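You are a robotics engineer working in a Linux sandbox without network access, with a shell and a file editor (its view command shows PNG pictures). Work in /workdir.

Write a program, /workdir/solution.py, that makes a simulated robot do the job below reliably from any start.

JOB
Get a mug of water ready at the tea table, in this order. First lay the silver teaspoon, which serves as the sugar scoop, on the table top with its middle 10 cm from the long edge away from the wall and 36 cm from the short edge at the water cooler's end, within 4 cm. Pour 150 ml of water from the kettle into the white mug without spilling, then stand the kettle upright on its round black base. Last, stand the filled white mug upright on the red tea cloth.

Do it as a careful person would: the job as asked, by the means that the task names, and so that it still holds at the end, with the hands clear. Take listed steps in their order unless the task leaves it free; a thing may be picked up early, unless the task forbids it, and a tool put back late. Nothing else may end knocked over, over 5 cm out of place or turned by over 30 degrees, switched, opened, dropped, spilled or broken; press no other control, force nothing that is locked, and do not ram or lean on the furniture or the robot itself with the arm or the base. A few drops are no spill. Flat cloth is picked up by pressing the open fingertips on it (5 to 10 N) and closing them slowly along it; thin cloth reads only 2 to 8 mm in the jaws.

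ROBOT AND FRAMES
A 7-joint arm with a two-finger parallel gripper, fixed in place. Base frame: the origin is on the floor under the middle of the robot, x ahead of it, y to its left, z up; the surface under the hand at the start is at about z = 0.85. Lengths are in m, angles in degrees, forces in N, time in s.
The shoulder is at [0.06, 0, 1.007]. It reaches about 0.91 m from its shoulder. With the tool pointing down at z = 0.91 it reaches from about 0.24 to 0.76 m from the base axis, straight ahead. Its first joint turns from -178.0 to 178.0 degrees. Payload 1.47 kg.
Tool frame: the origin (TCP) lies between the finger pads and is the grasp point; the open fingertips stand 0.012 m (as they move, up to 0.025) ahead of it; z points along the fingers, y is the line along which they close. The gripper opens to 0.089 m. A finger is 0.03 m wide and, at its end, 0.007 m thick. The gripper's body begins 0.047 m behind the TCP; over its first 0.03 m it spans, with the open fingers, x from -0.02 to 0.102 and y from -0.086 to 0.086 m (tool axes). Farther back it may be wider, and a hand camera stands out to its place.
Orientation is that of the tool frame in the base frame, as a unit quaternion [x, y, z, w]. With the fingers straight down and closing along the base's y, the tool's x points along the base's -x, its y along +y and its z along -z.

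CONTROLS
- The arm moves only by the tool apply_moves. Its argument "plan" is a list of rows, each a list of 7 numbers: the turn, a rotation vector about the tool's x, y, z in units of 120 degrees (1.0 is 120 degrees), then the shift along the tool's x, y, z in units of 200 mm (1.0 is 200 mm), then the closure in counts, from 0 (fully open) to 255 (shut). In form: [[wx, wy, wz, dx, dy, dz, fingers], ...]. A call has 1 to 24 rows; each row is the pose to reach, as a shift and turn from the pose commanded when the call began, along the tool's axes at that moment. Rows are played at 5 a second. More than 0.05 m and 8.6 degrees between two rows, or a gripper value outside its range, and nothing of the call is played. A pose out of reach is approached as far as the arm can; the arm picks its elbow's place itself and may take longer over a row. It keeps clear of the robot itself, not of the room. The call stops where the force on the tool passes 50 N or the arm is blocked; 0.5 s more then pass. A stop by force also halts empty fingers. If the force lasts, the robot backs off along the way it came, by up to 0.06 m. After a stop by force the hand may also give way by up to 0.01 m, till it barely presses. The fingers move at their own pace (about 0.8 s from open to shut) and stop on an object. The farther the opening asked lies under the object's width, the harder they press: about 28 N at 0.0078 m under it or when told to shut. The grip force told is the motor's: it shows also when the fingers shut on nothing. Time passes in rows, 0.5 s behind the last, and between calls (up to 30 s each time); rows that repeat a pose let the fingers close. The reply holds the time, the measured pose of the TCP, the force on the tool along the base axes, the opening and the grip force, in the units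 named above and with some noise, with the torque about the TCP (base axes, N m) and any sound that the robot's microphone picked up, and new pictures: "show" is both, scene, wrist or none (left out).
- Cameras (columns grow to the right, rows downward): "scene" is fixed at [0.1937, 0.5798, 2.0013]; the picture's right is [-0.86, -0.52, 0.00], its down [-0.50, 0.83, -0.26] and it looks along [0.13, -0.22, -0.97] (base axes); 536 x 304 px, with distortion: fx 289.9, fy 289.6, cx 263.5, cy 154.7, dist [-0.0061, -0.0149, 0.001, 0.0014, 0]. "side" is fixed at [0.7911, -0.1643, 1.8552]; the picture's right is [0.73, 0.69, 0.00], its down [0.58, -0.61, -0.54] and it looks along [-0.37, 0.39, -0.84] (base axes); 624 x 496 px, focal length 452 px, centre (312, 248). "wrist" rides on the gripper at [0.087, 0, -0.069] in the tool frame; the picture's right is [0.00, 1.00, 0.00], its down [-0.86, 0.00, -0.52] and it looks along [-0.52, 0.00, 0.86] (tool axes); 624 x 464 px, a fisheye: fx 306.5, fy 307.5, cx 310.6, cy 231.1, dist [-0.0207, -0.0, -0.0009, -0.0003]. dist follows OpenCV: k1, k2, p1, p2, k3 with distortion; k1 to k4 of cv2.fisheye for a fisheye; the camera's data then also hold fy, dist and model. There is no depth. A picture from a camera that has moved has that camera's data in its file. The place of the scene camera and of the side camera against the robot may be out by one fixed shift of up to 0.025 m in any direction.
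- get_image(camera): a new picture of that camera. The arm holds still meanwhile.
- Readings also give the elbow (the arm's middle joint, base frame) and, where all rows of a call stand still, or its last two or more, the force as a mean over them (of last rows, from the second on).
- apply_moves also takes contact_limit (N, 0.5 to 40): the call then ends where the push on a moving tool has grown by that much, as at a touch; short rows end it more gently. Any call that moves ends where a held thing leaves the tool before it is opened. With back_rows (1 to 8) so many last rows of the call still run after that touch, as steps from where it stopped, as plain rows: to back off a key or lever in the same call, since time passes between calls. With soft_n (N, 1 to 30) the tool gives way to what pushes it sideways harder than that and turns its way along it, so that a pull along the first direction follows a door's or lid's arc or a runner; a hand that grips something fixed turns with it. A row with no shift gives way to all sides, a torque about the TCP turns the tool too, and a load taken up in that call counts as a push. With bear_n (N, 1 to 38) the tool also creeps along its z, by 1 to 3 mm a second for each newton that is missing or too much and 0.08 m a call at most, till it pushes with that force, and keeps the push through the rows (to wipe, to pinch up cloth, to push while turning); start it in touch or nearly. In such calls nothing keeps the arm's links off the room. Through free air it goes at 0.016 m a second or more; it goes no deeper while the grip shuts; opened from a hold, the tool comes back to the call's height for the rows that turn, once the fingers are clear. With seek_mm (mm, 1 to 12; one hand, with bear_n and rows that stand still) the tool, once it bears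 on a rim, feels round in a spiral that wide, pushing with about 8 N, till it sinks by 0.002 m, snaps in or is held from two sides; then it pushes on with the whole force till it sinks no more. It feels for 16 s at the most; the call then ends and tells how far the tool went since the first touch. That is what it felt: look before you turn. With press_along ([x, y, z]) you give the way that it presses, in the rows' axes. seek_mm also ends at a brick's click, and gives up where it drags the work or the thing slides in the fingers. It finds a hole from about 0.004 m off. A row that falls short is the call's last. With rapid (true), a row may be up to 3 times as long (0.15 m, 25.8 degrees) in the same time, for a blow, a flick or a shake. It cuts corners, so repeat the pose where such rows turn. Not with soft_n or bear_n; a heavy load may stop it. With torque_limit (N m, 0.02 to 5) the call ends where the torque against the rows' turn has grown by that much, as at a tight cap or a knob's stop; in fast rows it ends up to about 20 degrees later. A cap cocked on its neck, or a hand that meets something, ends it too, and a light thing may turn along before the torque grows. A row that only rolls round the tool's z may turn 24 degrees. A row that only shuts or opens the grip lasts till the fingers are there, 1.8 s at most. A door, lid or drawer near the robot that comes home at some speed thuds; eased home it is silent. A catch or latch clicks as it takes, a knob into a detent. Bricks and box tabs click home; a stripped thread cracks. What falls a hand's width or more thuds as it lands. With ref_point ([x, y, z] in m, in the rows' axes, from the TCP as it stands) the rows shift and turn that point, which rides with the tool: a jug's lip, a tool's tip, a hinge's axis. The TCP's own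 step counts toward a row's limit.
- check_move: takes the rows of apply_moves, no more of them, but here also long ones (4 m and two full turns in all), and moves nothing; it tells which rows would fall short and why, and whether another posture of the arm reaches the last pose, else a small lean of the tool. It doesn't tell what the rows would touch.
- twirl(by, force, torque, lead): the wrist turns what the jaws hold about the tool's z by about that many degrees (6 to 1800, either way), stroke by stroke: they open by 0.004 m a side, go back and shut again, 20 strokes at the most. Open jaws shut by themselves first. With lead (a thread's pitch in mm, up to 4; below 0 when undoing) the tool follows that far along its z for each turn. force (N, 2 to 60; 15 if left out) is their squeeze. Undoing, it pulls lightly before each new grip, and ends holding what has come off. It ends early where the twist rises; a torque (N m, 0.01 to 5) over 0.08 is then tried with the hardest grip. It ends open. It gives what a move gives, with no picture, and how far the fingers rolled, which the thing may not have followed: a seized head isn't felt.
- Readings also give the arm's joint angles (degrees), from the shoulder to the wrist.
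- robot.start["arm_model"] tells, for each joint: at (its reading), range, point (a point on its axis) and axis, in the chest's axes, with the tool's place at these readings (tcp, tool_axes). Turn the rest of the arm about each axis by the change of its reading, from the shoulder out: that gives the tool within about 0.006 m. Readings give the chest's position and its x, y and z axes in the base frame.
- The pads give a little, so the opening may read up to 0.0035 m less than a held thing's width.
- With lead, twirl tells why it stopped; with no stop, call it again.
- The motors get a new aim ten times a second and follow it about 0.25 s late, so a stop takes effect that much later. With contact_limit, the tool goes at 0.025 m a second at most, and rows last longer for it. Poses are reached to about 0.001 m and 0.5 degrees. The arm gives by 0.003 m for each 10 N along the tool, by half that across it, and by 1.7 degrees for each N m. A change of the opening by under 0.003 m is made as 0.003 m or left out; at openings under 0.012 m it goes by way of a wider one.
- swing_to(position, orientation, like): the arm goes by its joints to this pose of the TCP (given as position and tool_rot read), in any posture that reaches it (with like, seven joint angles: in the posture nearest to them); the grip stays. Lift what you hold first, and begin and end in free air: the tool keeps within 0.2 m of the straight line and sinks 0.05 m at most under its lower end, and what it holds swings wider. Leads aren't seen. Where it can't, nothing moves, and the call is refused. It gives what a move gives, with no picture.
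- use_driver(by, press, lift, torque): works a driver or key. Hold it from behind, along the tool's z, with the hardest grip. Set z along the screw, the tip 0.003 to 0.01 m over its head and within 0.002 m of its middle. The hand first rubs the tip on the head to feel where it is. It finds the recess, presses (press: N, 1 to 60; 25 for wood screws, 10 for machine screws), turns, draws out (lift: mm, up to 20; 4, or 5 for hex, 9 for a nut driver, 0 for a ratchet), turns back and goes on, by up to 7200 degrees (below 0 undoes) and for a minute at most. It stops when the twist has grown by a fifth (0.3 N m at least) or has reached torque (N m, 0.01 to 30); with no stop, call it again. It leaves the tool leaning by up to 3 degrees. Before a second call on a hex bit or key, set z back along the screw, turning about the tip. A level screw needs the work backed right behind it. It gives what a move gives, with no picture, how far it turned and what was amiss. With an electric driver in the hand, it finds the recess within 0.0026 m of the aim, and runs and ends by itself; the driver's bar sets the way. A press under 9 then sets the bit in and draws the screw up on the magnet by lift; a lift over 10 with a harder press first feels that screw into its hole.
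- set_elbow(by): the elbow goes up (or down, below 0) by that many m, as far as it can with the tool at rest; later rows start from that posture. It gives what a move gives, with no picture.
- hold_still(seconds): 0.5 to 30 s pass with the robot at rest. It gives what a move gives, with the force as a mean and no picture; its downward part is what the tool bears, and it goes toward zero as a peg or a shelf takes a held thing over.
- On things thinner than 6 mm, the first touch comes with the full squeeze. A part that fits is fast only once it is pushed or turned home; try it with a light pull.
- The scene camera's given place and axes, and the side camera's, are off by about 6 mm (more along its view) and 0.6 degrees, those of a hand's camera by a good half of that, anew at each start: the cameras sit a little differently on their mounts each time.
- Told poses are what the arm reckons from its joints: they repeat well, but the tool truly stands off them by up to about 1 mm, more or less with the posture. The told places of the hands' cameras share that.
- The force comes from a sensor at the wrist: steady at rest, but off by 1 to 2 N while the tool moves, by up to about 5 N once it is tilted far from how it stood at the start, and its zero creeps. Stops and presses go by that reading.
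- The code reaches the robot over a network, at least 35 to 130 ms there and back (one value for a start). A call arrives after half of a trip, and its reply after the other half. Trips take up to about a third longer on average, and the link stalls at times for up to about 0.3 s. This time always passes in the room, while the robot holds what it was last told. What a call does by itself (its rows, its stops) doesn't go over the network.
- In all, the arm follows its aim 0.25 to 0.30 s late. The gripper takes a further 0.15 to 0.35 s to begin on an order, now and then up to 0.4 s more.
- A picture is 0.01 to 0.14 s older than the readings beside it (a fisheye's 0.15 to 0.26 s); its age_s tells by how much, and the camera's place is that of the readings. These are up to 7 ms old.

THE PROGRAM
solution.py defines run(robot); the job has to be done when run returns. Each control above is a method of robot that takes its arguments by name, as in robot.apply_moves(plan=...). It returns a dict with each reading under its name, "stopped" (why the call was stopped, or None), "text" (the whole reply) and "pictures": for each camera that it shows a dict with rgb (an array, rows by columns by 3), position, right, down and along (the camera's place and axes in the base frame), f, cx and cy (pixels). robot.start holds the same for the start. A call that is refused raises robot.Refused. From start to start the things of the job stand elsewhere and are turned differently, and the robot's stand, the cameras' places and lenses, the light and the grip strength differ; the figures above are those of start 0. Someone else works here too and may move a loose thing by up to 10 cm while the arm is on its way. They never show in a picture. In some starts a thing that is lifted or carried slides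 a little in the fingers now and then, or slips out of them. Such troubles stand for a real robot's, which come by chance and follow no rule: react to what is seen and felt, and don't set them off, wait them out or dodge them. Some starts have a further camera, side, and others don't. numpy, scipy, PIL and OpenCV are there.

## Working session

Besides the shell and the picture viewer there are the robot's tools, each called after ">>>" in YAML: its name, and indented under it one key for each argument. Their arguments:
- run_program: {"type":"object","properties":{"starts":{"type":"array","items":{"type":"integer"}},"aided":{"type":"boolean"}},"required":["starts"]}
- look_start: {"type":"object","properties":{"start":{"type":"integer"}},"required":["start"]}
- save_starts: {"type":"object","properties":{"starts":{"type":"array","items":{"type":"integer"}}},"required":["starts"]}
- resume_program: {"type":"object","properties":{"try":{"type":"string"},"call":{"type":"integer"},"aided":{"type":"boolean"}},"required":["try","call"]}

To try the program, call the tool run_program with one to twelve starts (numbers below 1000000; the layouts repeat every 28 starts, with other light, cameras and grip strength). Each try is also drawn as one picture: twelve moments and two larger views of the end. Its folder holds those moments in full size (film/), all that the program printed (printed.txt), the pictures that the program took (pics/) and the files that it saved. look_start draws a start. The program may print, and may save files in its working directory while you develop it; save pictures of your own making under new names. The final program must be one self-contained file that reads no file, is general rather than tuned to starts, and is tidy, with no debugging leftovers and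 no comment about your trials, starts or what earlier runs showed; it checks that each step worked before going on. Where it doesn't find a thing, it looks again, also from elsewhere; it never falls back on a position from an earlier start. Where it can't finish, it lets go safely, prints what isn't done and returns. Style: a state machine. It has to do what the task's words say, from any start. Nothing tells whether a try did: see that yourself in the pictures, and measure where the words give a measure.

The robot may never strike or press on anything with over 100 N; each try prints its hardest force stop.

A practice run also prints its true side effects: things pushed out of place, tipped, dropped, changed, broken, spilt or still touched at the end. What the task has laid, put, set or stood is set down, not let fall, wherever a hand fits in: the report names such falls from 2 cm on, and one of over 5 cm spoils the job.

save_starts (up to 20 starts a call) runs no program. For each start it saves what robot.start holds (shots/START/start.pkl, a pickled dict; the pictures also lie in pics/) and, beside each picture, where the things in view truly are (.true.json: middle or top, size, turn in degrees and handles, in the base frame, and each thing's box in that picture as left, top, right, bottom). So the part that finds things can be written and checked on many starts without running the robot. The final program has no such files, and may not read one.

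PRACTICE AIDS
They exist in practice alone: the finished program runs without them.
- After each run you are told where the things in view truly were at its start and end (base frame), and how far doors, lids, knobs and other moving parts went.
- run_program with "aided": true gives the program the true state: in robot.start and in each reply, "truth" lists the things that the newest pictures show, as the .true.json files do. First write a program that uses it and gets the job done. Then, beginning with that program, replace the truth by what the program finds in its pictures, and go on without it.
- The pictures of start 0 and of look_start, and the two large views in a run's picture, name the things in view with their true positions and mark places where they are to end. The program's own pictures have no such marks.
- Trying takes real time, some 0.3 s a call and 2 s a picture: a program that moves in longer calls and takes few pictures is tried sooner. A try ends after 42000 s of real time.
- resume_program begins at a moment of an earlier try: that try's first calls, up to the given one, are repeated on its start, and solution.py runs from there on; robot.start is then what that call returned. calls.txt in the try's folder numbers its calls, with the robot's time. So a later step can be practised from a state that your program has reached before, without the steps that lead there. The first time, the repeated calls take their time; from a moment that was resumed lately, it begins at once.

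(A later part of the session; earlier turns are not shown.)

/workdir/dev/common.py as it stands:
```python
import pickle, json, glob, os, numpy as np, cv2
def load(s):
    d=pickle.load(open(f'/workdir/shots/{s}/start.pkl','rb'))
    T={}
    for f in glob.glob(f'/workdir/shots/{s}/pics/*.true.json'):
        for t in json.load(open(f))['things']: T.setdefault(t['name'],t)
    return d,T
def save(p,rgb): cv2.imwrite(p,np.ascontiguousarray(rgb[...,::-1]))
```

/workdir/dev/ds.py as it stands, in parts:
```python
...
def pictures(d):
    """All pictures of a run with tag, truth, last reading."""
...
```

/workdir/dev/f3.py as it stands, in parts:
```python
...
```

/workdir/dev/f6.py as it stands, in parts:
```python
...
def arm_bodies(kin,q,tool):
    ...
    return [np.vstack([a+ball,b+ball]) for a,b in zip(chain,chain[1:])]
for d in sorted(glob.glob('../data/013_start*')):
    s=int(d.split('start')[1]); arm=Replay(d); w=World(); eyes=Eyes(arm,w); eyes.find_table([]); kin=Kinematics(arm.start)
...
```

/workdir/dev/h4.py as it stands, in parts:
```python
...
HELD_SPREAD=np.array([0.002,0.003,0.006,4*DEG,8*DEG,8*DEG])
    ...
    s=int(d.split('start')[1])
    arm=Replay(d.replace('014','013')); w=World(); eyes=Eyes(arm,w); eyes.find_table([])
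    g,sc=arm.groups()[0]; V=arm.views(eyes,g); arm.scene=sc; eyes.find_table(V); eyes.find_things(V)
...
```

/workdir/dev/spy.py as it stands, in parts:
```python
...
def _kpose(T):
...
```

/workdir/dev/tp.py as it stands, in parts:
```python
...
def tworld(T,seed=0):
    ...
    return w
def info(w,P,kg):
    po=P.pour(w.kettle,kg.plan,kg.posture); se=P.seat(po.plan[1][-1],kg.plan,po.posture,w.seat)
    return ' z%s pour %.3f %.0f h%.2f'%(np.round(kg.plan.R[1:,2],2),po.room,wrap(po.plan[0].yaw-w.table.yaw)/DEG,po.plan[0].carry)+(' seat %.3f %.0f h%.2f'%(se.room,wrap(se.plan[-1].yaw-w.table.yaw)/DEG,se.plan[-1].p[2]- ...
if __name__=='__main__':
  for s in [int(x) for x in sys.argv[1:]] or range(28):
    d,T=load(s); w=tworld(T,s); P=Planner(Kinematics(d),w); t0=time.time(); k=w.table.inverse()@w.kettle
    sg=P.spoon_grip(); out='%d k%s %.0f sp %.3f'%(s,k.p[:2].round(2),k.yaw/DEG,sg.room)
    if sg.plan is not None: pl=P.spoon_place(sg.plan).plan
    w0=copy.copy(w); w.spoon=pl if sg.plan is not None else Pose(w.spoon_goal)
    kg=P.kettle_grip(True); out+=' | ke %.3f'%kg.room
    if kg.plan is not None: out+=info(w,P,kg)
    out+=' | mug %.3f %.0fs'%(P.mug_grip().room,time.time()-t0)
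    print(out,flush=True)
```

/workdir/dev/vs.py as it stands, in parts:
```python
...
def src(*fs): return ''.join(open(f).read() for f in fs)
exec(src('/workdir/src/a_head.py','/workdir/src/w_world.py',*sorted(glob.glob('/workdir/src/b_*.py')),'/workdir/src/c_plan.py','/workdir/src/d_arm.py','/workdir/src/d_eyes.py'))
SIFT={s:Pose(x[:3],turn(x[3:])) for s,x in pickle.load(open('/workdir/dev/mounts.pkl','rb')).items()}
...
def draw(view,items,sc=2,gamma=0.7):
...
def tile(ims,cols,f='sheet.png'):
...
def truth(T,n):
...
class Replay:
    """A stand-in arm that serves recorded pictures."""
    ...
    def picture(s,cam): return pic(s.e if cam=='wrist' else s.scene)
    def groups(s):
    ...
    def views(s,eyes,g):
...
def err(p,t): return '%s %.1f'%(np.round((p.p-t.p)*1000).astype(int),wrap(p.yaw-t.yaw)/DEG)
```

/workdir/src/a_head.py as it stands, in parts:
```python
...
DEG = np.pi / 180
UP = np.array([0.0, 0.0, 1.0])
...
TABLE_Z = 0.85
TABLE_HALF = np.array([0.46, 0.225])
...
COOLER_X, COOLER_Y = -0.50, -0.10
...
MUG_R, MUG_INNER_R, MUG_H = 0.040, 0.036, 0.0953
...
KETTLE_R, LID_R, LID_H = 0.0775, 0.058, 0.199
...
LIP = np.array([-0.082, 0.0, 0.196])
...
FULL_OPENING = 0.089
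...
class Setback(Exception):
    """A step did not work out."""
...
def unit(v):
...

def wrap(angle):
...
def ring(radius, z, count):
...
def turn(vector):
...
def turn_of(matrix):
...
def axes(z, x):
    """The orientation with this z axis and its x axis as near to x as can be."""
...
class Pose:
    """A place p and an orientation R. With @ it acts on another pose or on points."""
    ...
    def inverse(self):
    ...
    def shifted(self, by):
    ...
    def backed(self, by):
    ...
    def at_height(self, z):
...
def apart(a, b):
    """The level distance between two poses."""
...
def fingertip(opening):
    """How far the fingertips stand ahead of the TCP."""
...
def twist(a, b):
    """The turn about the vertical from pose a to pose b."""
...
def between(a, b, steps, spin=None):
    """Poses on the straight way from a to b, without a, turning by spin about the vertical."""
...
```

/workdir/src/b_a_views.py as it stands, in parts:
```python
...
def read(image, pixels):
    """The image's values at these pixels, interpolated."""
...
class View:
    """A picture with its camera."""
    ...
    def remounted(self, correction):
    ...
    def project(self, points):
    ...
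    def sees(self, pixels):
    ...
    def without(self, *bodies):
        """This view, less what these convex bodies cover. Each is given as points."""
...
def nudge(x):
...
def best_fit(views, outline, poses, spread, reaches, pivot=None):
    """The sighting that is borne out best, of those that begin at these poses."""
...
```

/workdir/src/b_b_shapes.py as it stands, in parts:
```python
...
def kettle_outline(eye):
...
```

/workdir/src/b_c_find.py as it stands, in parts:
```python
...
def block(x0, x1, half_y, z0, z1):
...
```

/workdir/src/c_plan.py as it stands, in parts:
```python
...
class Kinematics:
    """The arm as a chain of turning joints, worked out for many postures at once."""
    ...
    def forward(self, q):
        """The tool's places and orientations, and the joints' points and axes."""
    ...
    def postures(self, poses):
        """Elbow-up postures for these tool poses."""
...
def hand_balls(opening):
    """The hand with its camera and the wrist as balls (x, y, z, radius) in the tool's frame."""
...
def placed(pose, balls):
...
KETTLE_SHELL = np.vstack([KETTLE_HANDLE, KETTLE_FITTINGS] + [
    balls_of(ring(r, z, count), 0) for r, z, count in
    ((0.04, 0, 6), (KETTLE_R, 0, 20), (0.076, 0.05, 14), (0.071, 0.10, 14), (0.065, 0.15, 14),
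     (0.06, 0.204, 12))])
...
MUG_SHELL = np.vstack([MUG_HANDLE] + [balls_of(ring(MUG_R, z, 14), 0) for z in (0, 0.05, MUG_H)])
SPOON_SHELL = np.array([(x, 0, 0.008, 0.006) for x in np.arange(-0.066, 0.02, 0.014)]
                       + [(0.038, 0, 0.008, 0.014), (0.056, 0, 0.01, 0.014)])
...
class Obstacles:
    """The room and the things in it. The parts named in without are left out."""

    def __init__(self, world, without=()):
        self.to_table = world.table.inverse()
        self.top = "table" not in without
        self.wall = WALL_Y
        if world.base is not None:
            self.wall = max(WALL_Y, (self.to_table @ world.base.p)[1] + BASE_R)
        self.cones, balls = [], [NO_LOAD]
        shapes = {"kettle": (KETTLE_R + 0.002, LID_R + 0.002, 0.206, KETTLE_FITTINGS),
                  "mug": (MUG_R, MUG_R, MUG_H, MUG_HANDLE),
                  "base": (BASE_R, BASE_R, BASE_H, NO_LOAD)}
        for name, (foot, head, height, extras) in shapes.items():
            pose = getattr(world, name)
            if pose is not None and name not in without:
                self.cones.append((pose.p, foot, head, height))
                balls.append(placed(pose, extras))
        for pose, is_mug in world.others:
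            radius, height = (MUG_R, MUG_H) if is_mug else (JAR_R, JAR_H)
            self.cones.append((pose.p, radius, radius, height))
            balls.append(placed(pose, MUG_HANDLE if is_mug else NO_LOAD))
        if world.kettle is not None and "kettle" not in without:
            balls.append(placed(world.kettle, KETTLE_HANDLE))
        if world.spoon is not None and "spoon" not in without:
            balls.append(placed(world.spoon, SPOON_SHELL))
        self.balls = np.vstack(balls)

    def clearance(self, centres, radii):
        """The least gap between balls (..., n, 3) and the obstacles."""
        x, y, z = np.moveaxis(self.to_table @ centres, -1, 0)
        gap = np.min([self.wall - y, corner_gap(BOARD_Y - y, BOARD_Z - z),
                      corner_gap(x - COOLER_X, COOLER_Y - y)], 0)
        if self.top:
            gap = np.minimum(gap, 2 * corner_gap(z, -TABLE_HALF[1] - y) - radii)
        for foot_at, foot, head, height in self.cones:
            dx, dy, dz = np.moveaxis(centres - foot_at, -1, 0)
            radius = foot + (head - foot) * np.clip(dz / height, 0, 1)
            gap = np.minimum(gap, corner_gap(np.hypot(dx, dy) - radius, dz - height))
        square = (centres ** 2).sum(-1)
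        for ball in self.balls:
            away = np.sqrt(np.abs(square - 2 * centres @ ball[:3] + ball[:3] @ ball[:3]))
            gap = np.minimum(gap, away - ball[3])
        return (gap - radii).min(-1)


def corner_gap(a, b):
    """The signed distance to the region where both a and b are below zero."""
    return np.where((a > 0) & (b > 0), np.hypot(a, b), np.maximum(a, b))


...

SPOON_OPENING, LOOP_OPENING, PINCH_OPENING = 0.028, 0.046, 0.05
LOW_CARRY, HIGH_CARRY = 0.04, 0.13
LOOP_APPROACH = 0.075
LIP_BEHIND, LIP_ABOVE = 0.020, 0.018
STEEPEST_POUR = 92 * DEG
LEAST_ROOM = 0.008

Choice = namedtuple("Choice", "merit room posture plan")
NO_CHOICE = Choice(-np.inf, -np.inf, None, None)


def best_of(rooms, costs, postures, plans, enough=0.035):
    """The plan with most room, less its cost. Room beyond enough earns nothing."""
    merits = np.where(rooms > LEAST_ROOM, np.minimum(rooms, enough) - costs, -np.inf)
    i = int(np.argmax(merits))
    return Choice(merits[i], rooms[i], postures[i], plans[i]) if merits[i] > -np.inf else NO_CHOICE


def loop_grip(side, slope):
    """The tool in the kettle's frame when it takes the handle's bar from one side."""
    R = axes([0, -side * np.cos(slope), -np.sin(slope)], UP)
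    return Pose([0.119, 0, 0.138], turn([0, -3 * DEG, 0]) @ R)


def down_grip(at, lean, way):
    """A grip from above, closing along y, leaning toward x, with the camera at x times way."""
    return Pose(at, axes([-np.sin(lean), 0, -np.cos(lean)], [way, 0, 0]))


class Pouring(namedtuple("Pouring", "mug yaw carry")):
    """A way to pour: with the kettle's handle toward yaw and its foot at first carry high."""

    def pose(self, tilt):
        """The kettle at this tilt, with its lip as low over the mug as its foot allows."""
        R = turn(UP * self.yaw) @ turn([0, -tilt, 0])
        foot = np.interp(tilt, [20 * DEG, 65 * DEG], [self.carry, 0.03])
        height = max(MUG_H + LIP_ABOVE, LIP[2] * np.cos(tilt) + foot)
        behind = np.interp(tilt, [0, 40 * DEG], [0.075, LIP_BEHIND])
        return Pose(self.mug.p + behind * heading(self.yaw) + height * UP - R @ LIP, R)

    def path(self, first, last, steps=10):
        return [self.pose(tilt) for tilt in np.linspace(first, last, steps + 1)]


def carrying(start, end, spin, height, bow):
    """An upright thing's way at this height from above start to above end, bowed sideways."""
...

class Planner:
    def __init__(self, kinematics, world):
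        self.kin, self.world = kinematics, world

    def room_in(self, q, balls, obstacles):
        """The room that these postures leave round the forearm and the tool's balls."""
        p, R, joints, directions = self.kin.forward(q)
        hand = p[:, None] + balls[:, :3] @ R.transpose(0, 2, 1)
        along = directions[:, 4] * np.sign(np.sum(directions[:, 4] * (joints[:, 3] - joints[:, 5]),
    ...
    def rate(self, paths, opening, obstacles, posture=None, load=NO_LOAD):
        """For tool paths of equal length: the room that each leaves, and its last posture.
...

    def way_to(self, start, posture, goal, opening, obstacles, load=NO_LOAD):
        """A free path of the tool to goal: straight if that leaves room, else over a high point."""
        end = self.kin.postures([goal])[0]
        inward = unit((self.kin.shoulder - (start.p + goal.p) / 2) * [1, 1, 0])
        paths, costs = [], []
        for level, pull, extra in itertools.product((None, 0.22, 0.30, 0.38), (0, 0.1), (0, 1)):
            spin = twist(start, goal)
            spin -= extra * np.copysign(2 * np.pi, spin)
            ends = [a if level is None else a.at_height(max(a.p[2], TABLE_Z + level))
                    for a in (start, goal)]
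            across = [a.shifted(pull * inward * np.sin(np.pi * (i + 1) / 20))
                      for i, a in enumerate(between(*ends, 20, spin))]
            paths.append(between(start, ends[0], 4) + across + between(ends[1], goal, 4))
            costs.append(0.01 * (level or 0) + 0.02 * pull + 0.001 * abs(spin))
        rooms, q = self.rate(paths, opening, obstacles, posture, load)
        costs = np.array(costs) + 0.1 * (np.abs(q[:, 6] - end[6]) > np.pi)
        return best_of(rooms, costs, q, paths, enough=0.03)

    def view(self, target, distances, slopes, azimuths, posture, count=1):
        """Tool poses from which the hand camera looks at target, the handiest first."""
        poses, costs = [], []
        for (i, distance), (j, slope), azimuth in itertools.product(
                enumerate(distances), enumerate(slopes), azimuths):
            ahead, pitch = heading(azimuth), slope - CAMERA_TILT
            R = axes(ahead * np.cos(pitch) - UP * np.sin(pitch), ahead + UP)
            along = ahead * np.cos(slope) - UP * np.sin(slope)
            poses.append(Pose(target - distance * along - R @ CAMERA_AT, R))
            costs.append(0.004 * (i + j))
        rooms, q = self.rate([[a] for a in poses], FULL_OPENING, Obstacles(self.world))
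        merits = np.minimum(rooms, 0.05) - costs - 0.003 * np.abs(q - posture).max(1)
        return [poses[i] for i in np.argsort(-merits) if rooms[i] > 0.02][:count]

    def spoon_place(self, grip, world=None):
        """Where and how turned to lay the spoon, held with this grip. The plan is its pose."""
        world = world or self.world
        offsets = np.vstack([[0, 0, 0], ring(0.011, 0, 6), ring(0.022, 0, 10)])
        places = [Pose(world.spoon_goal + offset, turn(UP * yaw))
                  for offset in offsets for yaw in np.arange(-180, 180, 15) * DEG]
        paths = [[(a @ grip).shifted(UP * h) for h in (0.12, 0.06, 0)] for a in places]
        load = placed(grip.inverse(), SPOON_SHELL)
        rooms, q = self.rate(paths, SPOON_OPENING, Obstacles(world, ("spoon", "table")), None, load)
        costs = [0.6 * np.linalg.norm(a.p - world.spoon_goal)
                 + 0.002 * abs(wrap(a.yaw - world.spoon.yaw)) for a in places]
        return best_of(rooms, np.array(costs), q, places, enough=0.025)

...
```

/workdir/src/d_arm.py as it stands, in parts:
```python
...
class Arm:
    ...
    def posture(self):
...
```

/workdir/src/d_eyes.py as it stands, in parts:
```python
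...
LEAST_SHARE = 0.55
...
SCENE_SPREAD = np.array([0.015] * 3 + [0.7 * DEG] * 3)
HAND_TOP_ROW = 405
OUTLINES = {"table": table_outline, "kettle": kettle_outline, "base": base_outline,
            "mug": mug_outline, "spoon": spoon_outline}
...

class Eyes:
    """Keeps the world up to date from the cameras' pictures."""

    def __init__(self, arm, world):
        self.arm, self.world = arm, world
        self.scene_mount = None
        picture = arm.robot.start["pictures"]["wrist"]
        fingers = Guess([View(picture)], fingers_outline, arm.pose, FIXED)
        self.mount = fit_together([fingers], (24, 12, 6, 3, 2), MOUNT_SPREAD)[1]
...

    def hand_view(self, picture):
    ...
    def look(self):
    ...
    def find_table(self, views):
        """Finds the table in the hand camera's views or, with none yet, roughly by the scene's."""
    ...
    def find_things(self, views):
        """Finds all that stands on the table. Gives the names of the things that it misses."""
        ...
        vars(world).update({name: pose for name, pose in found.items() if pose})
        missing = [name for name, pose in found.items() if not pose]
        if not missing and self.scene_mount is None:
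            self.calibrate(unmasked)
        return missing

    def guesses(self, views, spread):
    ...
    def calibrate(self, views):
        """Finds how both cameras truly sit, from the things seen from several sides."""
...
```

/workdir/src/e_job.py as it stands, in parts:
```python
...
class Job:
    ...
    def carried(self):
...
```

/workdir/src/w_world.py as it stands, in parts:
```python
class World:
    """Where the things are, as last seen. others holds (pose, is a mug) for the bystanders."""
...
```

```bash
cd /workdir; cp -r src src_old; python3 - <<'EOF'
s=open('src/c_plan.py').read()
# obstacles: the table top counts for the bulky parts only
s=s.replace('''    """The room and the things in it. The parts named in without are left out."""''','''    """The room and the things in it, less those named in without."""''')
s=s.replace('''        self.top = "table" not in without\n''','')
s=s.replace('''        """The least gap between balls (..., n, 3) and the obstacles."""
''','''        """The least gap between balls (..., n, 3) and the obstacles.

        The table top counts for big balls only, since fingertips and loads are meant to reach it.
        """
''')
s=s.replace('''                      corner_gap(x - COOLER_X, COOLER_Y - y)], 0)
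        if self.top:
            gap = np.minimum(gap, 2 * corner_gap(z, -TABLE_HALF[1] - y) - radii)
''','''                      corner_gap(x - COOLER_X, COOLER_Y - y),
                      corner_gap(z, -TABLE_HALF[1] - y) + (radii < 0.017)], 0)
''')
s=s.replace('''def corner_gap(a, b):
    """The signed distance to the region where both a and b are below zero."""
    return np.where((a > 0) & (b > 0), np.hypot(a, b), np.maximum(a, b))
''','''def corner_gap(a, b):
    """The signed distance to the region where both a and b are below zero."""
    return np.where((a > 0) & (b > 0), np.hypot(a, b), np.maximum(a, b))
''')
head=s[:s.index("SPOON_OPENING, LOOP_OPENING")]
room_rate=s[s.index("class Planner:"):s.index("    def way_to(")]
view=s[s.index("    def view("):s.index("    def spoon_place(")]
new=head+'''LOW_CARRY, HIGH_CARRY = 0.04, 0.13
LIP_BEHIND, LIP_ABOVE = 0.020, 0.019
STEEPEST_POUR = 92 * DEG
KETTLE_SAG = 8 * DEG
LEAST_ROOM = 0.008
PLAIN_POSTURE = np.radians([0, -15, 0, 88, 0, 103, 0])

# How each thing is handled: the fingers' opening beside it and their widths on it, the length of
# the straight approach, its balls, and the choices of height, bow and offset when it is carried.
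Handling = namedtuple("Handling", "opening widths approach shell heights bows offsets")
HANDLING = {
    "spoon": Handling(0.028, (0.003, 0.016), 0.09, SPOON_SHELL, (0.02, 0.125), (0,),
                      np.vstack([0 * UP, ring(0.011, 0, 5), ring(0.022, 0, 8)])),
    "kettle": Handling(0.046, (0.016, 0.040), 0.075, KETTLE_SHELL, (LOW_CARRY, HIGH_CARRY),
                       (0, 0.05, -0.05), [0 * UP]),
    "mug": Handling(FULL_OPENING, (0.068, 0.084), 0.10, MUG_SHELL, (0.016,), (0, 0.06, -0.06),
                    np.vstack([0 * UP, ring(0.025, 0, 4)]))}

Choice = namedtuple("Choice", "merit room posture plan")
NO_CHOICE = Choice(-np.inf, -np.inf, None, None)


def best_of(rooms, costs, postures, plans, enough=0.03):
    """The plan with most room, less its cost. Room beyond enough earns nothing."""
    merits = np.minimum(rooms, enough) - costs - 0.1 * (rooms < LEAST_ROOM)
    i = int(np.argmax(np.where(rooms > 0, merits, -np.inf)))
    return Choice(merits[i], rooms[i], postures[i], plans[i]) if rooms[i] > 0 else NO_CHOICE


def loop_grip(side, slope):
    """The tool in the kettle's frame when it takes the handle's bar from one side."""
    R = axes([0, -side * np.cos(slope), -np.sin(slope)], UP)
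    return Pose([0.119, 0, 0.138], turn([0, -3 * DEG, 0]) @ R)


def down_grip(at, lean, way):
    """A grip from above, closing along y, leaning toward x, with the camera at x times way."""
    return Pose(at, axes([-np.sin(lean), 0, -np.cos(lean)], [way, 0, 0]))


def sagged(grip):
    """What a loop grip becomes once the kettle hangs in it."""
    return Pose(grip.p, turn([0, KETTLE_SAG, 0]) @ grip.R)


LOOP_GRIPS = [loop_grip(side, slope * DEG) for slope in (7, 14, 25) for side in (1, -1)]
PINCH_GRIPS = [down_grip([0.104, 0, 0.188], lean * DEG, way)
               for lean, way in ((15, -1), (3, -1), (0, 1), (-20, 1), (-41, 1))]


'''+s[s.index("class Pouring("):s.index("class Planner:")]+room_rate+'''    def way_to(self, start, posture, goal, opening):
        """A free path of the empty hand to goal: straight if that leaves room, else over the top.

        A path that leaves the arm twisted has as little merit as a tight one.
        """
        inward = unit((self.kin.shoulder - (start.p + goal.p) / 2) * [1, 1, 0])
        paths, costs = [], []
        for level, pull, extra in itertools.product((0, 0.22, 0.30, 0.38), (0, 0.1), (0, 1)):
            spin = twist(start, goal)
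            spin -= extra * np.copysign(2 * np.pi, spin)
            ends = [a.at_height(max(a.p[2], TABLE_Z + level)) for a in (start, goal)]
            across = [a.shifted(pull * inward * np.sin(np.pi * (i + 1) / 20))
                      for i, a in enumerate(between(*ends, 20, spin))]
            paths.append(between(start, ends[0], 4) + across + between(ends[1], goal, 4))
            costs.append(0.01 * level + 0.02 * pull + 0.001 * abs(spin))
        rooms, q = self.rate(paths, opening, Obstacles(self.world), posture)
        twisted = np.abs(q - self.kin.postures([goal])).max(1) > 75 * DEG
        return best_of(rooms, costs + 0.1 * twisted, q, paths)

    def untangling(self, start, posture, goal, opening):
        """A path up into free air, from where the arm can swing to a plain posture, fit for goal.

        The plan is (the path, that posture).
        """
        inward = unit((self.kin.shoulder - self.world.table.p) * [1, 1, 0])
        plain = PLAIN_POSTURE.copy()
        plain[[0, 6]] = np.arctan2(-inward[1], -inward[0]), self.kin.postures([goal])[0, 6]
        paths, obstacles = [], Obstacles(self.world)
        for level, pull in itertools.product((0.28, 0.36, 0.44), (0, 0.08, 0.16)):
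            top = start.at_height(TABLE_Z + level)
            paths.append(between(start, top, 5) + between(top, top.shifted(pull * inward), 4))
        rooms, q = self.rate(paths, opening, obstacles, posture)
        swings = np.array([self.room_in(np.linspace(end, plain, 24), hand_balls(opening),
                                        obstacles).min() for end in q])
        return best_of(np.minimum(rooms, swings - 0.02), -0.1 * np.minimum(swings, 0.1), q,
                       [(path, plain) for path in paths])

'''+view+'''    def reach(self, name, grips, obstacles, world):
        """For each grip: the room on the way in to a thing, and the posture there."""
        how, thing = HANDLING[name], getattr(world, name)
        return self.rate([[(thing @ grip).backed(part * how.approach) for part in (1, 0.5, 0)]
                          for grip in grips], how.opening, obstacles)

    def haul(self, name, start, grip, posture, spot, world=None):
        """How to carry a thing to this spot and leave it there. The plan is its way."""
        world, how = world or self.world, HANDLING[name]
        plans, costs = [], []
        for offset, spin, height, bow in itertools.product(
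                how.offsets, np.arange(-210, 211, 15) * DEG, how.heights, how.bows):
            if TABLE_Z + height > spot[2] and (name == "kettle" or TABLE_Z + height > start.p[2] - 0.03):
                place = Pose(spot + offset, turn(UP * (start.yaw + spin)))
                plans.append(carrying(start, place, spin, height, bow) + [place])
                costs.append(0.6 * np.linalg.norm(offset) + 0.004 * abs(spin) + 0.08 * height
                             + 0.04 * abs(bow))
        obstacles = Obstacles(world, (name, "base") if name == "kettle" else (name,))
        rooms, q = self.rate([[a @ grip for a in way] for way in plans], how.opening, obstacles,
                             posture, placed(grip.inverse(), how.shell))
        leave, _ = self.rate([[(way[-1] @ grip).backed(how.approach)] for way in plans],
                             how.opening, obstacles, q)
        return best_of(np.minimum(rooms, leave), np.array(costs), q, plans)

    def grip_to_haul(self, name, grips, obstacles, spot, world):
        """The best of these grips to take a thing to the spot. The earlier ones are preferred."""
        best = NO_CHOICE
        for i, (grip, room, q) in enumerate(zip(grips, *self.reach(name, grips, obstacles, world))):
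            taking = best_of(np.array([room]), 0, [q], [grip])
            if taking.merit - 0.002 * i > best.merit:
                hauling = self.haul(name, getattr(world, name), grip, q, spot, world)
                merit = min(taking.merit, hauling.merit) - 0.002 * i
                if merit > best.merit:
                    best = Choice(merit, min(room, hauling.room), q, grip)
                if best.merit > 0.012:
                    break
        return best

    def spoon_grip(self, world=None):
        """How to take the spoon by its middle, with the fingertips as low as it lies."""
        world = world or self.world
        grips = [down_grip(UP * (0.0005 + 0.015 * abs(np.sin(lean))), lean, way).backed(fingertip(0))
                 for lean in np.array([0, 14, -14]) * DEG for way in (-1, 1)]
        obstacles = Obstacles(world, ("spoon", "mug") if world.spoon_on_mug else ("spoon",))
        return self.grip_to_haul("spoon", grips, obstacles, world.spoon_goal, world)

    def mug_grip(self):
        """How to take the mug from above, round its body, clear of its handle."""
        world = self.world
        grips = [Pose(R=turn(UP * (a + b) * DEG)) @ down_grip(UP * (MUG_H - 0.022), 0, -1)
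                 for a in (0, 20, -20, 40, -40) for b in (180, 0)]
        return self.grip_to_haul("mug", grips, Obstacles(world, ("mug",)), world.cloth.p, world)

    def pour(self, kettle, grip, posture, world=None):
        """From which side to pour with the kettle. The plan is (a Pouring, the kettle's way)."""
        world = world or self.world
        plans, paths, costs = [], [], []
        for spin, height in itertools.product(np.arange(-195, 196, 15) * DEG,
                                              (LOW_CARRY, HIGH_CARRY)):
            pouring = Pouring(world.mug, kettle.yaw + spin, height)
            way = carrying(kettle, pouring.pose(0), spin, height, 0)
            tilting = pouring.path(0, STEEPEST_POUR)
            plans.append((pouring, way))
            paths.append([a @ grip for a in way + tilting + tilting[-3::-2]])
            costs.append(0.003 * abs(spin) + 0.12 * height)
        rooms, q = self.rate(paths, 0.024, Obstacles(world, ("kettle", "mug")), posture,
                             placed(grip.inverse(), KETTLE_SHELL))
        shells = np.array([[a @ KETTLE_SHELL[:, :3] for a in way] for _, way in plans])
        past_mug = Obstacles(world, ("kettle",)).clearance(shells, KETTLE_SHELL[:, 3]).min(1)
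        return best_of(np.minimum(rooms, past_mug), np.array(costs), q, plans)

    def kettle_grip(self, to_pour, world=None):
        """How to take the kettle so that it can pour and reach its base. Level grips come first."""
        world, best = world or self.world, NO_CHOICE
        reaches = self.reach("kettle", LOOP_GRIPS, Obstacles(world, ("kettle",)), world)
        for i, (grip, room, q) in enumerate(zip(LOOP_GRIPS, *reaches)):
            if i % 2 == 0 and best.room > 0.011:
                break
            stages, kettle = [best_of(np.array([room]), 0, [q], [grip])], world.kettle
            if to_pour and stages[-1].plan:
                stages.append(self.pour(kettle, grip, q, world))
                kettle = stages[-1].plan and stages[-1].plan[1][-1]
            if stages[-1].plan:
                stages.append(self.haul("kettle", kettle, sagged(grip), stages[-1].posture,
                                        world.seat, world))
            merits = [stage.merit for stage in stages]
            merit = min(merits) + np.mean(merits)
            if merit > best.merit:
                best = Choice(merit, min(stage.room for stage in stages), q, grip)
        return best

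    def kettle_places(self):
        """Free places for the kettle near where it stands, the nearest first, with their turns."""
        world, start = self.world, self.world.kettle
        things, steps = Obstacles(world, ("kettle",)), np.arange(-0.18, 0.181, 0.03)
        moves = sorted(itertools.product(steps, steps, np.arange(-180, 181, 30) * DEG),
                       key=lambda move: np.hypot(*move[:2]) + 0.04 * abs(move[2]))
        for dx, dy, spin in moves[1:]:
            end = Pose(start.p + world.table.R @ [dx, dy, 0], turn(UP * (start.yaw + spin)))
            shell = end @ KETTLE_SHELL[:, :3]
            crowds = np.linalg.norm(shell - world.spoon_goal, axis=1).min() < 0.085
            if (np.all(np.abs((world.table.inverse() @ end.p)[:2]) < TABLE_HALF - KETTLE_R - 0.02)
                    and things.clearance(shell, KETTLE_SHELL[:, 3]) > 0.025
                    and (world.spoon_laid or not crowds)):
                yield end.at_height(TABLE_Z), spin

    def kettle_move(self, end, spin, lifted):
        """How to get the kettle to end: lifted in a loop grip, or slid in a pinch from above.

        The plan is (the grip, the kettle's way).
        """
        start, how = self.world.kettle, HANDLING["kettle"]
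        things, halfway = Obstacles(self.world, ("kettle",)), Pose(end.p, start.R)
        if lifted:
            ways = [carrying(start, end, spin, height, 0) + [end] for height in how.heights]
        else:
            ways = [between(start, end, 12, spin),
                    between(start, halfway, 4) + between(halfway, end, 8, spin)]
        gaps = [things.clearance(np.array([a @ how.shell[:, :3] for a in way]), how.shell[:, 3]).min()
                for way in ([start], *ways)]
        ways = [way for way, gap in zip(ways, gaps[1:]) if gap > min(0.01, gaps[0] - 0.001)]
        plans = list(itertools.product(LOOP_GRIPS if lifted else PINCH_GRIPS, ways))
        if not plans:
            return NO_CHOICE
        rooms, q = self.rate([[(start @ grip).backed(how.approach)] + [a @ grip for a in [start] + way]
                              + [(end @ grip).backed(how.approach)] for grip, way in plans],
                             how.opening, things)
        return best_of(rooms + (0 if lifted else 0.006), 0.001 * np.arange(len(plans)), q, plans)

    def kettle_shift(self):
        """How to shift the kettle to where the job can be done. It is slid only if it must be."""
        world, best, tried = self.world, NO_CHOICE, []
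        lifted = self.reach("kettle", LOOP_GRIPS, Obstacles(world, ("kettle",)), world)[0].max() > LEAST_ROOM
        for end, spin in self.kettle_places():
            if any(apart(end, a) < 0.05 and abs(wrap(end.yaw - a.yaw)) < 0.1 for a in tried):
                continue
            move = self.kettle_move(end, spin, lifted)
            if move.room < LEAST_ROOM:
                continue
            tried.append(end)
            after, room = copy.copy(world), move.room
            after.kettle = end
            if not world.spoon_laid:
                room = min(room, self.spoon_grip(after).room)
                after.spoon = Pose(world.spoon_goal, world.spoon.R)
            if room > best.room:
                room = min(room, self.kettle_grip(True, after).room)
            if room > max(best.room, 0):
                best = move._replace(room=room)
            if best.room > min(0.016, move.room - 0.001) or len(tried) > 15:
                break
        return best
'''
open('src/c_plan.py','w').write(new)
EOF
cd dev; python3 - <<'EOF'
s=open('tp.py').read()
s=s[:s.index("def info(")]+'''def info(w,P,kg):
    po=P.pour(w.kettle,kg.plan,kg.posture); se=P.haul('kettle',po.plan[1][-1],sagged(kg.plan),po.posture,w.seat)
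    return ' z%s pour %.3f %.0f h%.2f'%(np.round(kg.plan.R[1:,2],2),po.room,wrap(po.plan[0].yaw-w.table.yaw)/DEG,po.plan[0].carry)+(' seat %.3f %.0f h%.2f'%(se.room,wrap(se.plan[-1].yaw-w.table.yaw)/DEG,se.plan[-2].p[2]-TABLE_Z) if se.plan else ' noseat')
if __name__=='__main__':
  for s in [int(x) for x in sys.argv[1:]] or range(28):
    d,T=load(s); w=tworld(T,s); P=Planner(Kinematics(d),w); t0=time.time(); k=w.table.inverse()@w.kettle; out=str(s)
    def shift():
        sh=P.kettle_shift(); e=sh.plan[1][-1]; r=' SHIFT %.3f %s %.0f loop %s %.0fs'%(sh.room,np.round(w.table.R.T@(e.p-w.kettle.p),2),wrap(e.yaw-w.table.yaw)/DEG,sh.plan[0] in LOOP_GRIPS,time.time()-t0); w.kettle=e; return r
    sg=P.spoon_grip()
    if sg.room<LEAST_ROOM: out+=shift(); sg=P.spoon_grip()
    pl=P.haul('spoon',w.spoon,sg.plan,sg.posture,w.spoon_goal).plan[-1]
    out+=' sp %.3f %s off %.0f spin %.0f'%(sg.room,sg.plan.R[0,[0,2]].round(1),1000*np.linalg.norm(pl.p-w.spoon_goal),wrap(pl.yaw-w.spoon.yaw)/DEG); w.spoon=pl
    kg=P.kettle_grip(True)
    if kg.room<LEAST_ROOM: out+=shift(); kg=P.kettle_grip(True)
    out+=' | ke %.3f'%kg.room+info(w,P,kg); w.kettle=Pose(w.seat,w.kettle.R); mg=P.mug_grip()
    out+=' | mug %.3f %.0f q7 %.0f %.0fs'%(mg.room,mg.plan.yaw/DEG,mg.posture[6]/DEG,time.time()-t0)
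    print(out,flush=True)
'''
open('tp.py','w').write(s)
EOF
(python3 tp.py $(seq 0 13) > o1.txt & python3 tp.py $(seq 14 27) > o2.txt; wait; cat o1.txt o2.txt) 2>&1 | sed 's/\[ */[/g; s/  */ /g'
```

```text
0 sp 0.024 [-1. -0.] off 0 spin 0 | ke 0.017 z[-0.99 -0.12] pour 0.024 -90 h0.13 seat 0.017 -75 h0.13 | mug 0.014 -0 q7 166 4s
1 sp 0.024 [-1. -0.] off 0 spin -30 | ke 0.024 z[-0.99 -0.12] pour 0.028 -105 h0.13 seat 0.024 -90 h0.13 | mug 0.019 -0 q7 156 8s
2 sp 0.014 [-1. -0.2] off 11 spin -45 | ke 0.017 z[-0.91 -0.42] pour 0.020 165 h0.04 seat 0.017 -165 h0.04 | mug 0.020 -0 q7 155 11s
3 sp 0.023 [-1. -0.] off 0 spin 0 | ke 0.030 z[-0.99 -0.12] pour 0.031 -105 h0.13 seat 0.030 -75 h0.13 | mug 0.027 180 q7 -13 4s
4 sp 0.024 [-1. -0.] off 0 spin -30 | ke 0.027 z[-0.99 -0.12] pour 0.027 -105 h0.13 seat 0.027 -75 h0.13 | mug 0.016 -0 q7 161 6s
5 sp 0.024 [-1. -0.] off 0 spin -30 | ke 0.025 z[-0.99 -0.12] pour 0.025 -105 h0.13 seat 0.027 -90 h0.13 | mug 0.016 -0 q7 161 5s
6 sp 0.024 [-1. -0.] off 0 spin -15 | ke 0.027 z[-0.99 -0.12] pour 0.033 -105 h0.13 seat 0.027 -90 h0.13 | mug 0.014 -0 q7 165 3s
7 sp 0.024 [-1. -0.] off 0 spin -15 | ke 0.027 z[-0.99 -0.12] pour 0.031 -105 h0.13 seat 0.027 -75 h0.13 | mug 0.016 -0 q7 161 3s
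8 sp 0.013 [-1. -0.2] off 0 spin -45 | ke 0.016 z[-0.91 -0.42] pour 0.017 165 h0.04 seat 0.016 -150 h0.04 | mug 0.019 -0 q7 156 8s
9 sp 0.015 [-1. -0.2] off 11 spin -45 | ke 0.013 z[0.99 -0.12] pour 0.017 -135 h0.04 seat 0.013 -75 h0.04 | mug 0.018 -0 q7 158 8s
10 sp 0.024 [-1. -0.] off 0 spin -15 | ke 0.018 z[-0.99 -0.12] pour 0.026 -90 h0.13 seat 0.018 -120 h0.13 | mug 0.039 180 q7 -11 5s
11 sp 0.024 [-1. -0.] off 0 spin -15 | ke 0.022 z[-0.99 -0.12] pour 0.026 -90 h0.13 seat 0.022 -90 h0.13 | mug 0.039 180 q7 -10 5s
12 sp 0.024 [-1. -0.] off 0 spin -15 | ke 0.013 z[-0.99 -0.12] pour 0.028 -105 h0.13 seat 0.013 -120 h0.04 | mug 0.015 -0 q7 164 3s
13 sp 0.024 [-1. -0.] off 0 spin 0 SHIFT 0.019 [0. 0. 0.] 60 loop False 2s | ke 0.019 z[0.91 -0.42] pour 0.019 -15 h0.13 seat 0.030 -15 h0.13 | mug 0.015 -0 q7 164 6s
14 sp 0.024 [-1. -0.] off 0 spin 0 | ke 0.021 z[-0.99 -0.12] pour 0.025 -90 h0.13 seat 0.021 -75 h0.13 | mug 0.036 180 q7 -13 4s
15 sp 0.018 [-1. -0.2] off 22 spin 0 | ke 0.017 z[0.97 -0.24] pour 0.017 -34 h0.13 seat 0.021 56 h0.13 | mug 0.039 180 q7 -5 6s
16 sp 0.024 [-1. -0.] off 0 spin 0 | ke 0.017 z[0.99 -0.12] pour 0.024 3 h0.13 seat 0.023 33 h0.13 | mug 0.016 -0 q7 162 3s
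17 sp 0.024 [-1. -0.] off 0 spin -15 | ke 0.025 z[-0.99 -0.12] pour 0.029 -105 h0.13 seat 0.025 -60 h0.13 | mug 0.017 -0 q7 159 3s
18 sp 0.015 [-1. -0.2] off 11 spin -45 | ke 0.020 z[-0.91 -0.42] pour 0.020 165 h0.04 seat 0.022 -75 h0.04 | mug 0.019 -0 q7 155 8s
19 sp 0.024 [-1. -0.] off 0 spin 0 | ke 0.021 z[-0.99 -0.12] pour 0.025 -90 h0.13 seat 0.021 -75 h0.13 | mug 0.036 180 q7 -12 3s
20 sp 0.017 [-1. -0.2] off 11 spin -45 | ke 0.021 z[-0.99 -0.12] pour 0.025 -105 h0.13 seat 0.021 -90 h0.13 | mug 0.021 -0 q7 152 6s
21 sp 0.023 [-1. -0.] off 0 spin -15 | ke 0.027 z[-0.99 -0.12] pour 0.030 -105 h0.13 seat 0.027 -90 h0.13 | mug 0.017 -0 q7 159 3s
22 sp 0.024 [-1. -0.] off 0 spin -30 | ke 0.015 z[-0.99 -0.12] pour 0.016 -135 h0.04 seat 0.015 -120 h0.04 | mug 0.015 -0 q7 163 4s
23 sp 0.024 [-1. -0.] off 0 spin 0 | ke 0.021 z[-0.99 -0.12] pour 0.025 -90 h0.13 seat 0.021 -75 h0.13 | mug 0.036 180 q7 -12 5s
24 sp 0.024 [-1. -0.] off 0 spin -30 | ke 0.027 z[-0.99 -0.12] pour 0.031 -105 h0.13 seat 0.027 -75 h0.13 | mug 0.016 -0 q7 161 6s
25 sp 0.014 [-1. -0.2] off 0 spin -45 | ke 0.022 z[-0.99 -0.12] pour 0.026 -105 h0.13 seat 0.022 -90 h0.13 | mug 0.021 -0 q7 153 5s
26 SHIFT 0.011 [-0. 0.12 0. ] -39 loop True 5s sp 0.024 [-1. -0.] off 0 spin -45 | ke 0.011 z[0.99 -0.12] pour 0.015 -129 h0.04 seat 0.011 -54 h0.04 | mug 0.039 180 q7 -6 10s
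27 sp 0.024 [-1. -0.] off 0 spin 0 | ke 0.014 z[-0.99 -0.12] pour 0.025 -90 h0.13 seat 0.014 -75 h0.13 | mug 0.039 180 q7 -7 3s
```

```bash
cd /workdir; sed -i 's/if best.merit > 0.012:/if best.room > 0.022:/' src/c_plan.py; python3 - <<'EOF'
s=open('src/d_eyes.py').read()
s=s.replace('''HAND_TOP_ROW = 405
''','''HELD_SPREAD = np.array([0.002, 0.003, 0.006, 4 * DEG, 8 * DEG, 8 * DEG])
HAND_TOP_ROW = 405
''')
s=s.replace('''class Eyes:
    """Keeps the world up to date from the cameras' pictures."""

    def __init__(self, arm, world):
        self.arm, self.world = arm, world
        self.scene_mount = None
''','''def arm_bodies(joints, tool):
    """The arm as convex bodies, from the points of its joints."""
    ball = 0.075 * np.vstack([np.eye(3), -np.eye(3), unit(block(-1, 1, 1, -1, 1))])
    chain = [*joints[[0, 3, 4, 5]], tool @ [0, 0, -0.2], tool @ [0.03, 0, -0.05]]
    return [np.vstack([a + ball, b + ball]) for a, b in zip(chain, chain[1:])]


class Eyes:
    """Keeps the world up to date from the cameras' pictures."""

    def __init__(self, arm, kinematics, world):
        self.arm, self.kin, self.world = arm, kinematics, world
        self.scene_mount, self.doubted = None, {}
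''')
s=s.replace('''        missing = [name for name, pose in found.items() if not pose]
        if not missing and self.scene_mount is None:
            self.calibrate(unmasked)
        return missing
''','''        if self.scene_mount is None and all(getattr(world, name) for name in found):
            self.calibrate(unmasked)
        return {name for name, pose in found.items() if not pose}
''')
s+='''
    def sight(self, name, view, reaches):
        """A thing's sighting, near where it is thought to be."""
        spread = SLIDE_AND_TURN / 3 * [1, 1, 1, 1, 1, name not in ("base", "mug")]
        return best_fit([view], OUTLINES[name], [getattr(self.world, name)], spread, reaches)

    def bears_out(self, name, sighting, least_share):
        """Whether a thing is still at its place. A place is doubted once: then a survey decides."""
        place = getattr(self.world, name)
        if sighting.share > least_share and apart(sighting.pose, place) < 0.012:
            return True
        doubted, self.doubted[name] = self.doubted.get(name), place
        return doubted is not None and apart(doubted, place) < 0.006

    def look_closely(self, name):
        """Betters a thing's place from a hand's length away. False if it is no longer there."""
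        sighting = self.sight(name, self.look(), (14, 7, 3, 2))
        if not self.bears_out(name, sighting, 0.45):
            return False
        if sighting.share > 0.45:
            setattr(self.world, name, sighting.pose)
        return True

    def between_fingers(self, name):
        """Whether the thing is still there, now that the fingers are round it."""
        return self.bears_out(name, self.sight(name, self.look(), (20, 10, 5, 3)), 0.15)

    def seen_from_above(self, name, kettle):
        """Whether a thing is still there, as far as the scene camera sees past arm and kettle."""
        joints = self.kin.forward(self.arm.posture[None])[2][0]
        view = View(self.arm.picture("scene")).remounted(self.scene_mount).without(
            *arm_bodies(joints, self.arm.pose), *(kettle @ body for body in KETTLE_BODIES))
        place = getattr(self.world, name)
        outline = place @ OUTLINES[name](place.inverse() @ view.pose.p)[0]
        hidden = view.sees(view.project(outline)).mean() < 0.6
        return hidden or self.bears_out(name, self.sight(name, view, (4, 2)), 0.52)

    def kettle_grip(self, grip):
        """How the kettle hangs in the hand now, given how it did before."""
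        view, tool, pivot = self.look(), self.arm.pose, Pose(grip.p)
        for swings in ((-7, 0, 7), range(-28, 29, 7)):
            poses = [tool @ grip.inverse() @ pivot @ nudge(np.radians([0, 0, 0, 0, pitch, yaw]))
                     @ pivot.inverse() for pitch in swings for yaw in swings]
            pose, share = best_fit([view], kettle_outline, poses, HELD_SPREAD, (16, 8, 4, 2), pivot)
            if share > LEAST_SHARE:
                break
        if share < 0.3:
            raise Setback("the kettle is not seen in the hand")
        return pose.inverse() @ tool
'''
open('src/d_eyes.py','w').write(s)
EOF
cd dev; sed -i 's/Eyes(arm,w)/Eyes(arm,Kinematics(arm.start),w)/' f3.py h2.py h4.py f6.py; cat > h6.py <<'EOF'
from vs import *
from vs import _kpose
for d in sorted(glob.glob('../data/013_start*')):
    s=int(d.split('start')[1]); out=[]
    arm=Replay(d); w=World(); eyes=Eyes(arm,Kinematics(arm.start),w); eyes.find_table([])
    g,sc=arm.groups()[0]; V=arm.views(eyes,g); arm.scene=sc; eyes.find_table(V); eyes.find_things(V); k=0
    for e in arm.P:
        if e['cam']!='wrist': continue
        arm.e=e; tool=arm.pose
        if ':close' in e['tag']:
            n=e['tag'].split()[-1]; t=truth(e['T'],n); setattr(w,n,Pose(t.p+[.003,-.002,0],turn(UP*(t.yaw+.03)))); v=eyes.look()
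            r=eyes.sight(n,v,(14,7,3,2)); setattr(w,n,t.shifted([.025,.02,0])); r2=eyes.sight(n,v,(14,7,3,2))
            out.append('%s q%.2f %s (%.2f)'%(n[:2],r.share,err(r.pose,t).replace(' 0]',']'),r2.share))
        if e['tag'].endswith('grip'):
            w.kettle=truth(e['T'],'kettle'); grip=sagged(w.kettle.inverse()@tool); out.append('gr q%.2f'%eyes.sight('kettle',eyes.look(),(20,10,5,3)).share)
        if e['tag'].endswith('held'):
            t=_kpose(e['T'])
            try: grip=eyes.kettle_grip(grip); dl=t.inverse()@tool@grip.inverse(); out.append('%.0f/%.0f/%.0f'%(1000*np.linalg.norm(dl@LIP-LIP),1000*np.linalg.norm(dl.p),turn_of(dl.R)[1]/DEG))
            except Setback: out.append('LOST')
    print(s,*out,sep='|')
EOF
python3 h6.py | sed 's/\[ */[/g; s/  */ /g'
```

```text
57|sp q0.73 [0 0] 1.4 (0.60)|ke q0.91 [-1 4 ] 0.8 (0.21)|gr q0.69|5/3/1|6/4/1|4/3/0|14/12/3|4/5/-2|mu q0.83 [-2 0 ] 1.7 (0.11)
58|sp q0.77 [1 0] 0.5 (0.58)|ke q0.78 [2 0] -0.3 (0.15)|gr q0.40|17/16/4|4/6/-2|120/99/21|151/125/32|161/123/30
63|sp q0.88 [0 -2 ] 0.0 (0.38)|ke q0.85 [1 -1 ] -0.2 (0.19)|gr q0.69|3/3/0|4/3/1|5/4/1|4/4/1|19/2/0
65|sp q0.65 [1 1] 3.1 (0.56)|ke q0.77 [-1 1 ] 0.0 (0.25)|gr q0.43|5/5/-2|106/93/-29|84/74/-24|155/134/-40|154/132/-41|mu q0.77 [-3 -2 ] 1.7 (0.14)
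66|sp q0.79 [1 1] 0.3 (0.42)|ke q0.88 [2 0] -0.4 (0.23)|gr q0.62|4/4/1|12/13/-4|37/37/-11|11/12/-4|8/7/2
68|sp q0.71 [2 1] 1.2 (0.46)|ke q0.81 [1 -1 ] -0.4 (0.24)|gr q0.50|1/2/-1|7/7/2|7/6/1|4/4/1|6/6/-2
69|sp q0.87 [1 2] 0.4 (0.38)|ke q0.42 [0 -2 ] 1.1 (0.12)|ke q0.79 [-1 -1 ] 1.1 (0.16)|gr q0.66|6/7/-3|5/4/0|3/3/0|8/6/1|4/3/0|mu q0.80 [-1 1 ] 1.7 (0.14)
71|sp q0.85 [0 1] 0.0 (0.44)|ke q0.86 [0 -2 ] 0.5 (0.13)|gr q0.58|3/5/-2|2/3/-1
72|sp q0.73 [1 -2 ] 0.9 (0.44)|ke q0.76 [-1 -3 ] 1.1 (0.34)|gr q0.75|7/5/2|12/23/0|42/64/-9|125/125/-20|80/80/-24
74|sp q0.75 [3 1] 0.4 (0.52)|ke q0.76 [1 0] -0.4 (0.20)|gr q0.36|93/71/11|20/22/5|5/14/1|15/19/3|24/26/7|mu q0.75 [-3 0 ] 1.7 (0.09)|mu q0.73 [-3 0 ] 1.7 (0.17)
76|sp q0.58 [1 1] 2.2 (0.56)|ke q0.90 [-1 1 ] 0.3 (0.32)|gr q0.70|8/6/2|354/62/10
82|ke q0.44 [3 -3 ] 0.1 (0.10)
```

```bash
cd /workdir/dev; cat > h7.py <<'EOF'
from vs import *
from vs import _kpose
ims=[]
for s in (58,65,72,74):
    d='../data/013_start%d'%s
    arm=Replay(d); w=World(); eyes=Eyes(arm,Kinematics(arm.start),w); k=0
    for e in arm.P:
        if e['cam']!='wrist': continue
        arm.e=e; tool=arm.pose
        if e['tag'].endswith('grip'): g0=truth(e['T'],'kettle').inverse()@tool; grip=sagged(g0)
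        if e['tag'].endswith('held'):
            t=_kpose(e['T']); g=t.inverse()@tool; v=eyes.look(); grip=eyes.kettle_grip(grip); p=tool@grip.inverse(); k+=1
            q=lambda p:best_fit([v],kettle_outline,[p],HELD_SPREAD,(4,2),Pose(g.p)).share
            print(s,k,'op %.4f'%arm.width,np.round((g.p-g0.p)*1000),np.round(turn_of(g0.R@g.R.T)/DEG),'true q%.2f fit q%.2f'%(q(t),q(p)))
            if (s,k) in((58,3),(65,2),(72,4),(74,1)): ims.append(draw(v,[(a@kettle_outline(a.inverse()@v.pose.p)[0],c) for a,c in((t,(0,255,0)),(p,(255,0,0)))],1)[:420,40:-40])
            grip=g
tile(ims,2)
EOF
python3 h7.py | sed 's/\[ */[/g; s/  */ /g'
```

```text
58 1 op 0.0244 [0. -1. -1.] [1. -1. -1.] true q0.35 fit q0.47
58 2 op 0.0248 [0. -2. -1.] [2. -1. -2.] true q0.38 fit q0.49
58 3 op 0.0244 [0. -2. -0.] [1. -0. -2.] true q0.36 fit q0.44
58 4 op 0.0244 [0. -1. 0.] [2. -1. -3.] true q0.28 fit q0.51
58 5 op 0.0244 [-0. -2. -1.] [2. -2. -2.] true q0.32 fit q0.58
65 1 op 0.0232 [1. -0. -0.] [-3. -0. 5.] true q0.51 fit q0.64
65 2 op 0.0232 [2. -1. -0.] [-3. -1. 5.] true q0.48 fit q0.57
65 3 op 0.0228 [1. -2. -1.] [-4. -0. 5.] true q0.38 fit q0.60
65 4 op 0.0228 [1. -1. -0.] [-4. -0. 6.] true q0.20 fit q0.66
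65 5 op 0.0232 [0. -0. 0.] [-4. -1. 5.] true q0.51 fit q0.69
72 1 op 0.0244 [1. -1. 0.] [-2. -3. 2.] true q0.40 fit q0.67
72 2 op 0.0304 [0. 1. -1.] [-8. -14. -11.] true q0.59 fit q0.73
72 3 op 0.0228 [1. -3. 4.] [-16. -2. -15.] true q0.41 fit q0.45
72 4 op 0.0239 [2. -3. 4.] [-21. -4. -9.] true q0.45 fit q0.78
72 5 op 0.0267 [0. -2. 3.] [-24. -8. -6.] true q0.78 fit q0.81
74 1 op 0.0231 [0. -0. -0.] [2. -1. -3.] true q0.44 fit q0.54
74 2 op 0.0236 [2. -2. 1.] [4. -1. -4.] true q0.40 fit q0.56
74 3 op 0.0228 [2. -1. 0.] [4. 0. -4.] true q0.27 fit q0.66
74 4 op 0.0231 [2. -1. 1.] [4. -0. -4.] true q0.31 fit q0.65
74 5 op 0.0236 [-0. 0. -0.] [4. -1. -4.] true q0.32 fit q0.64
```

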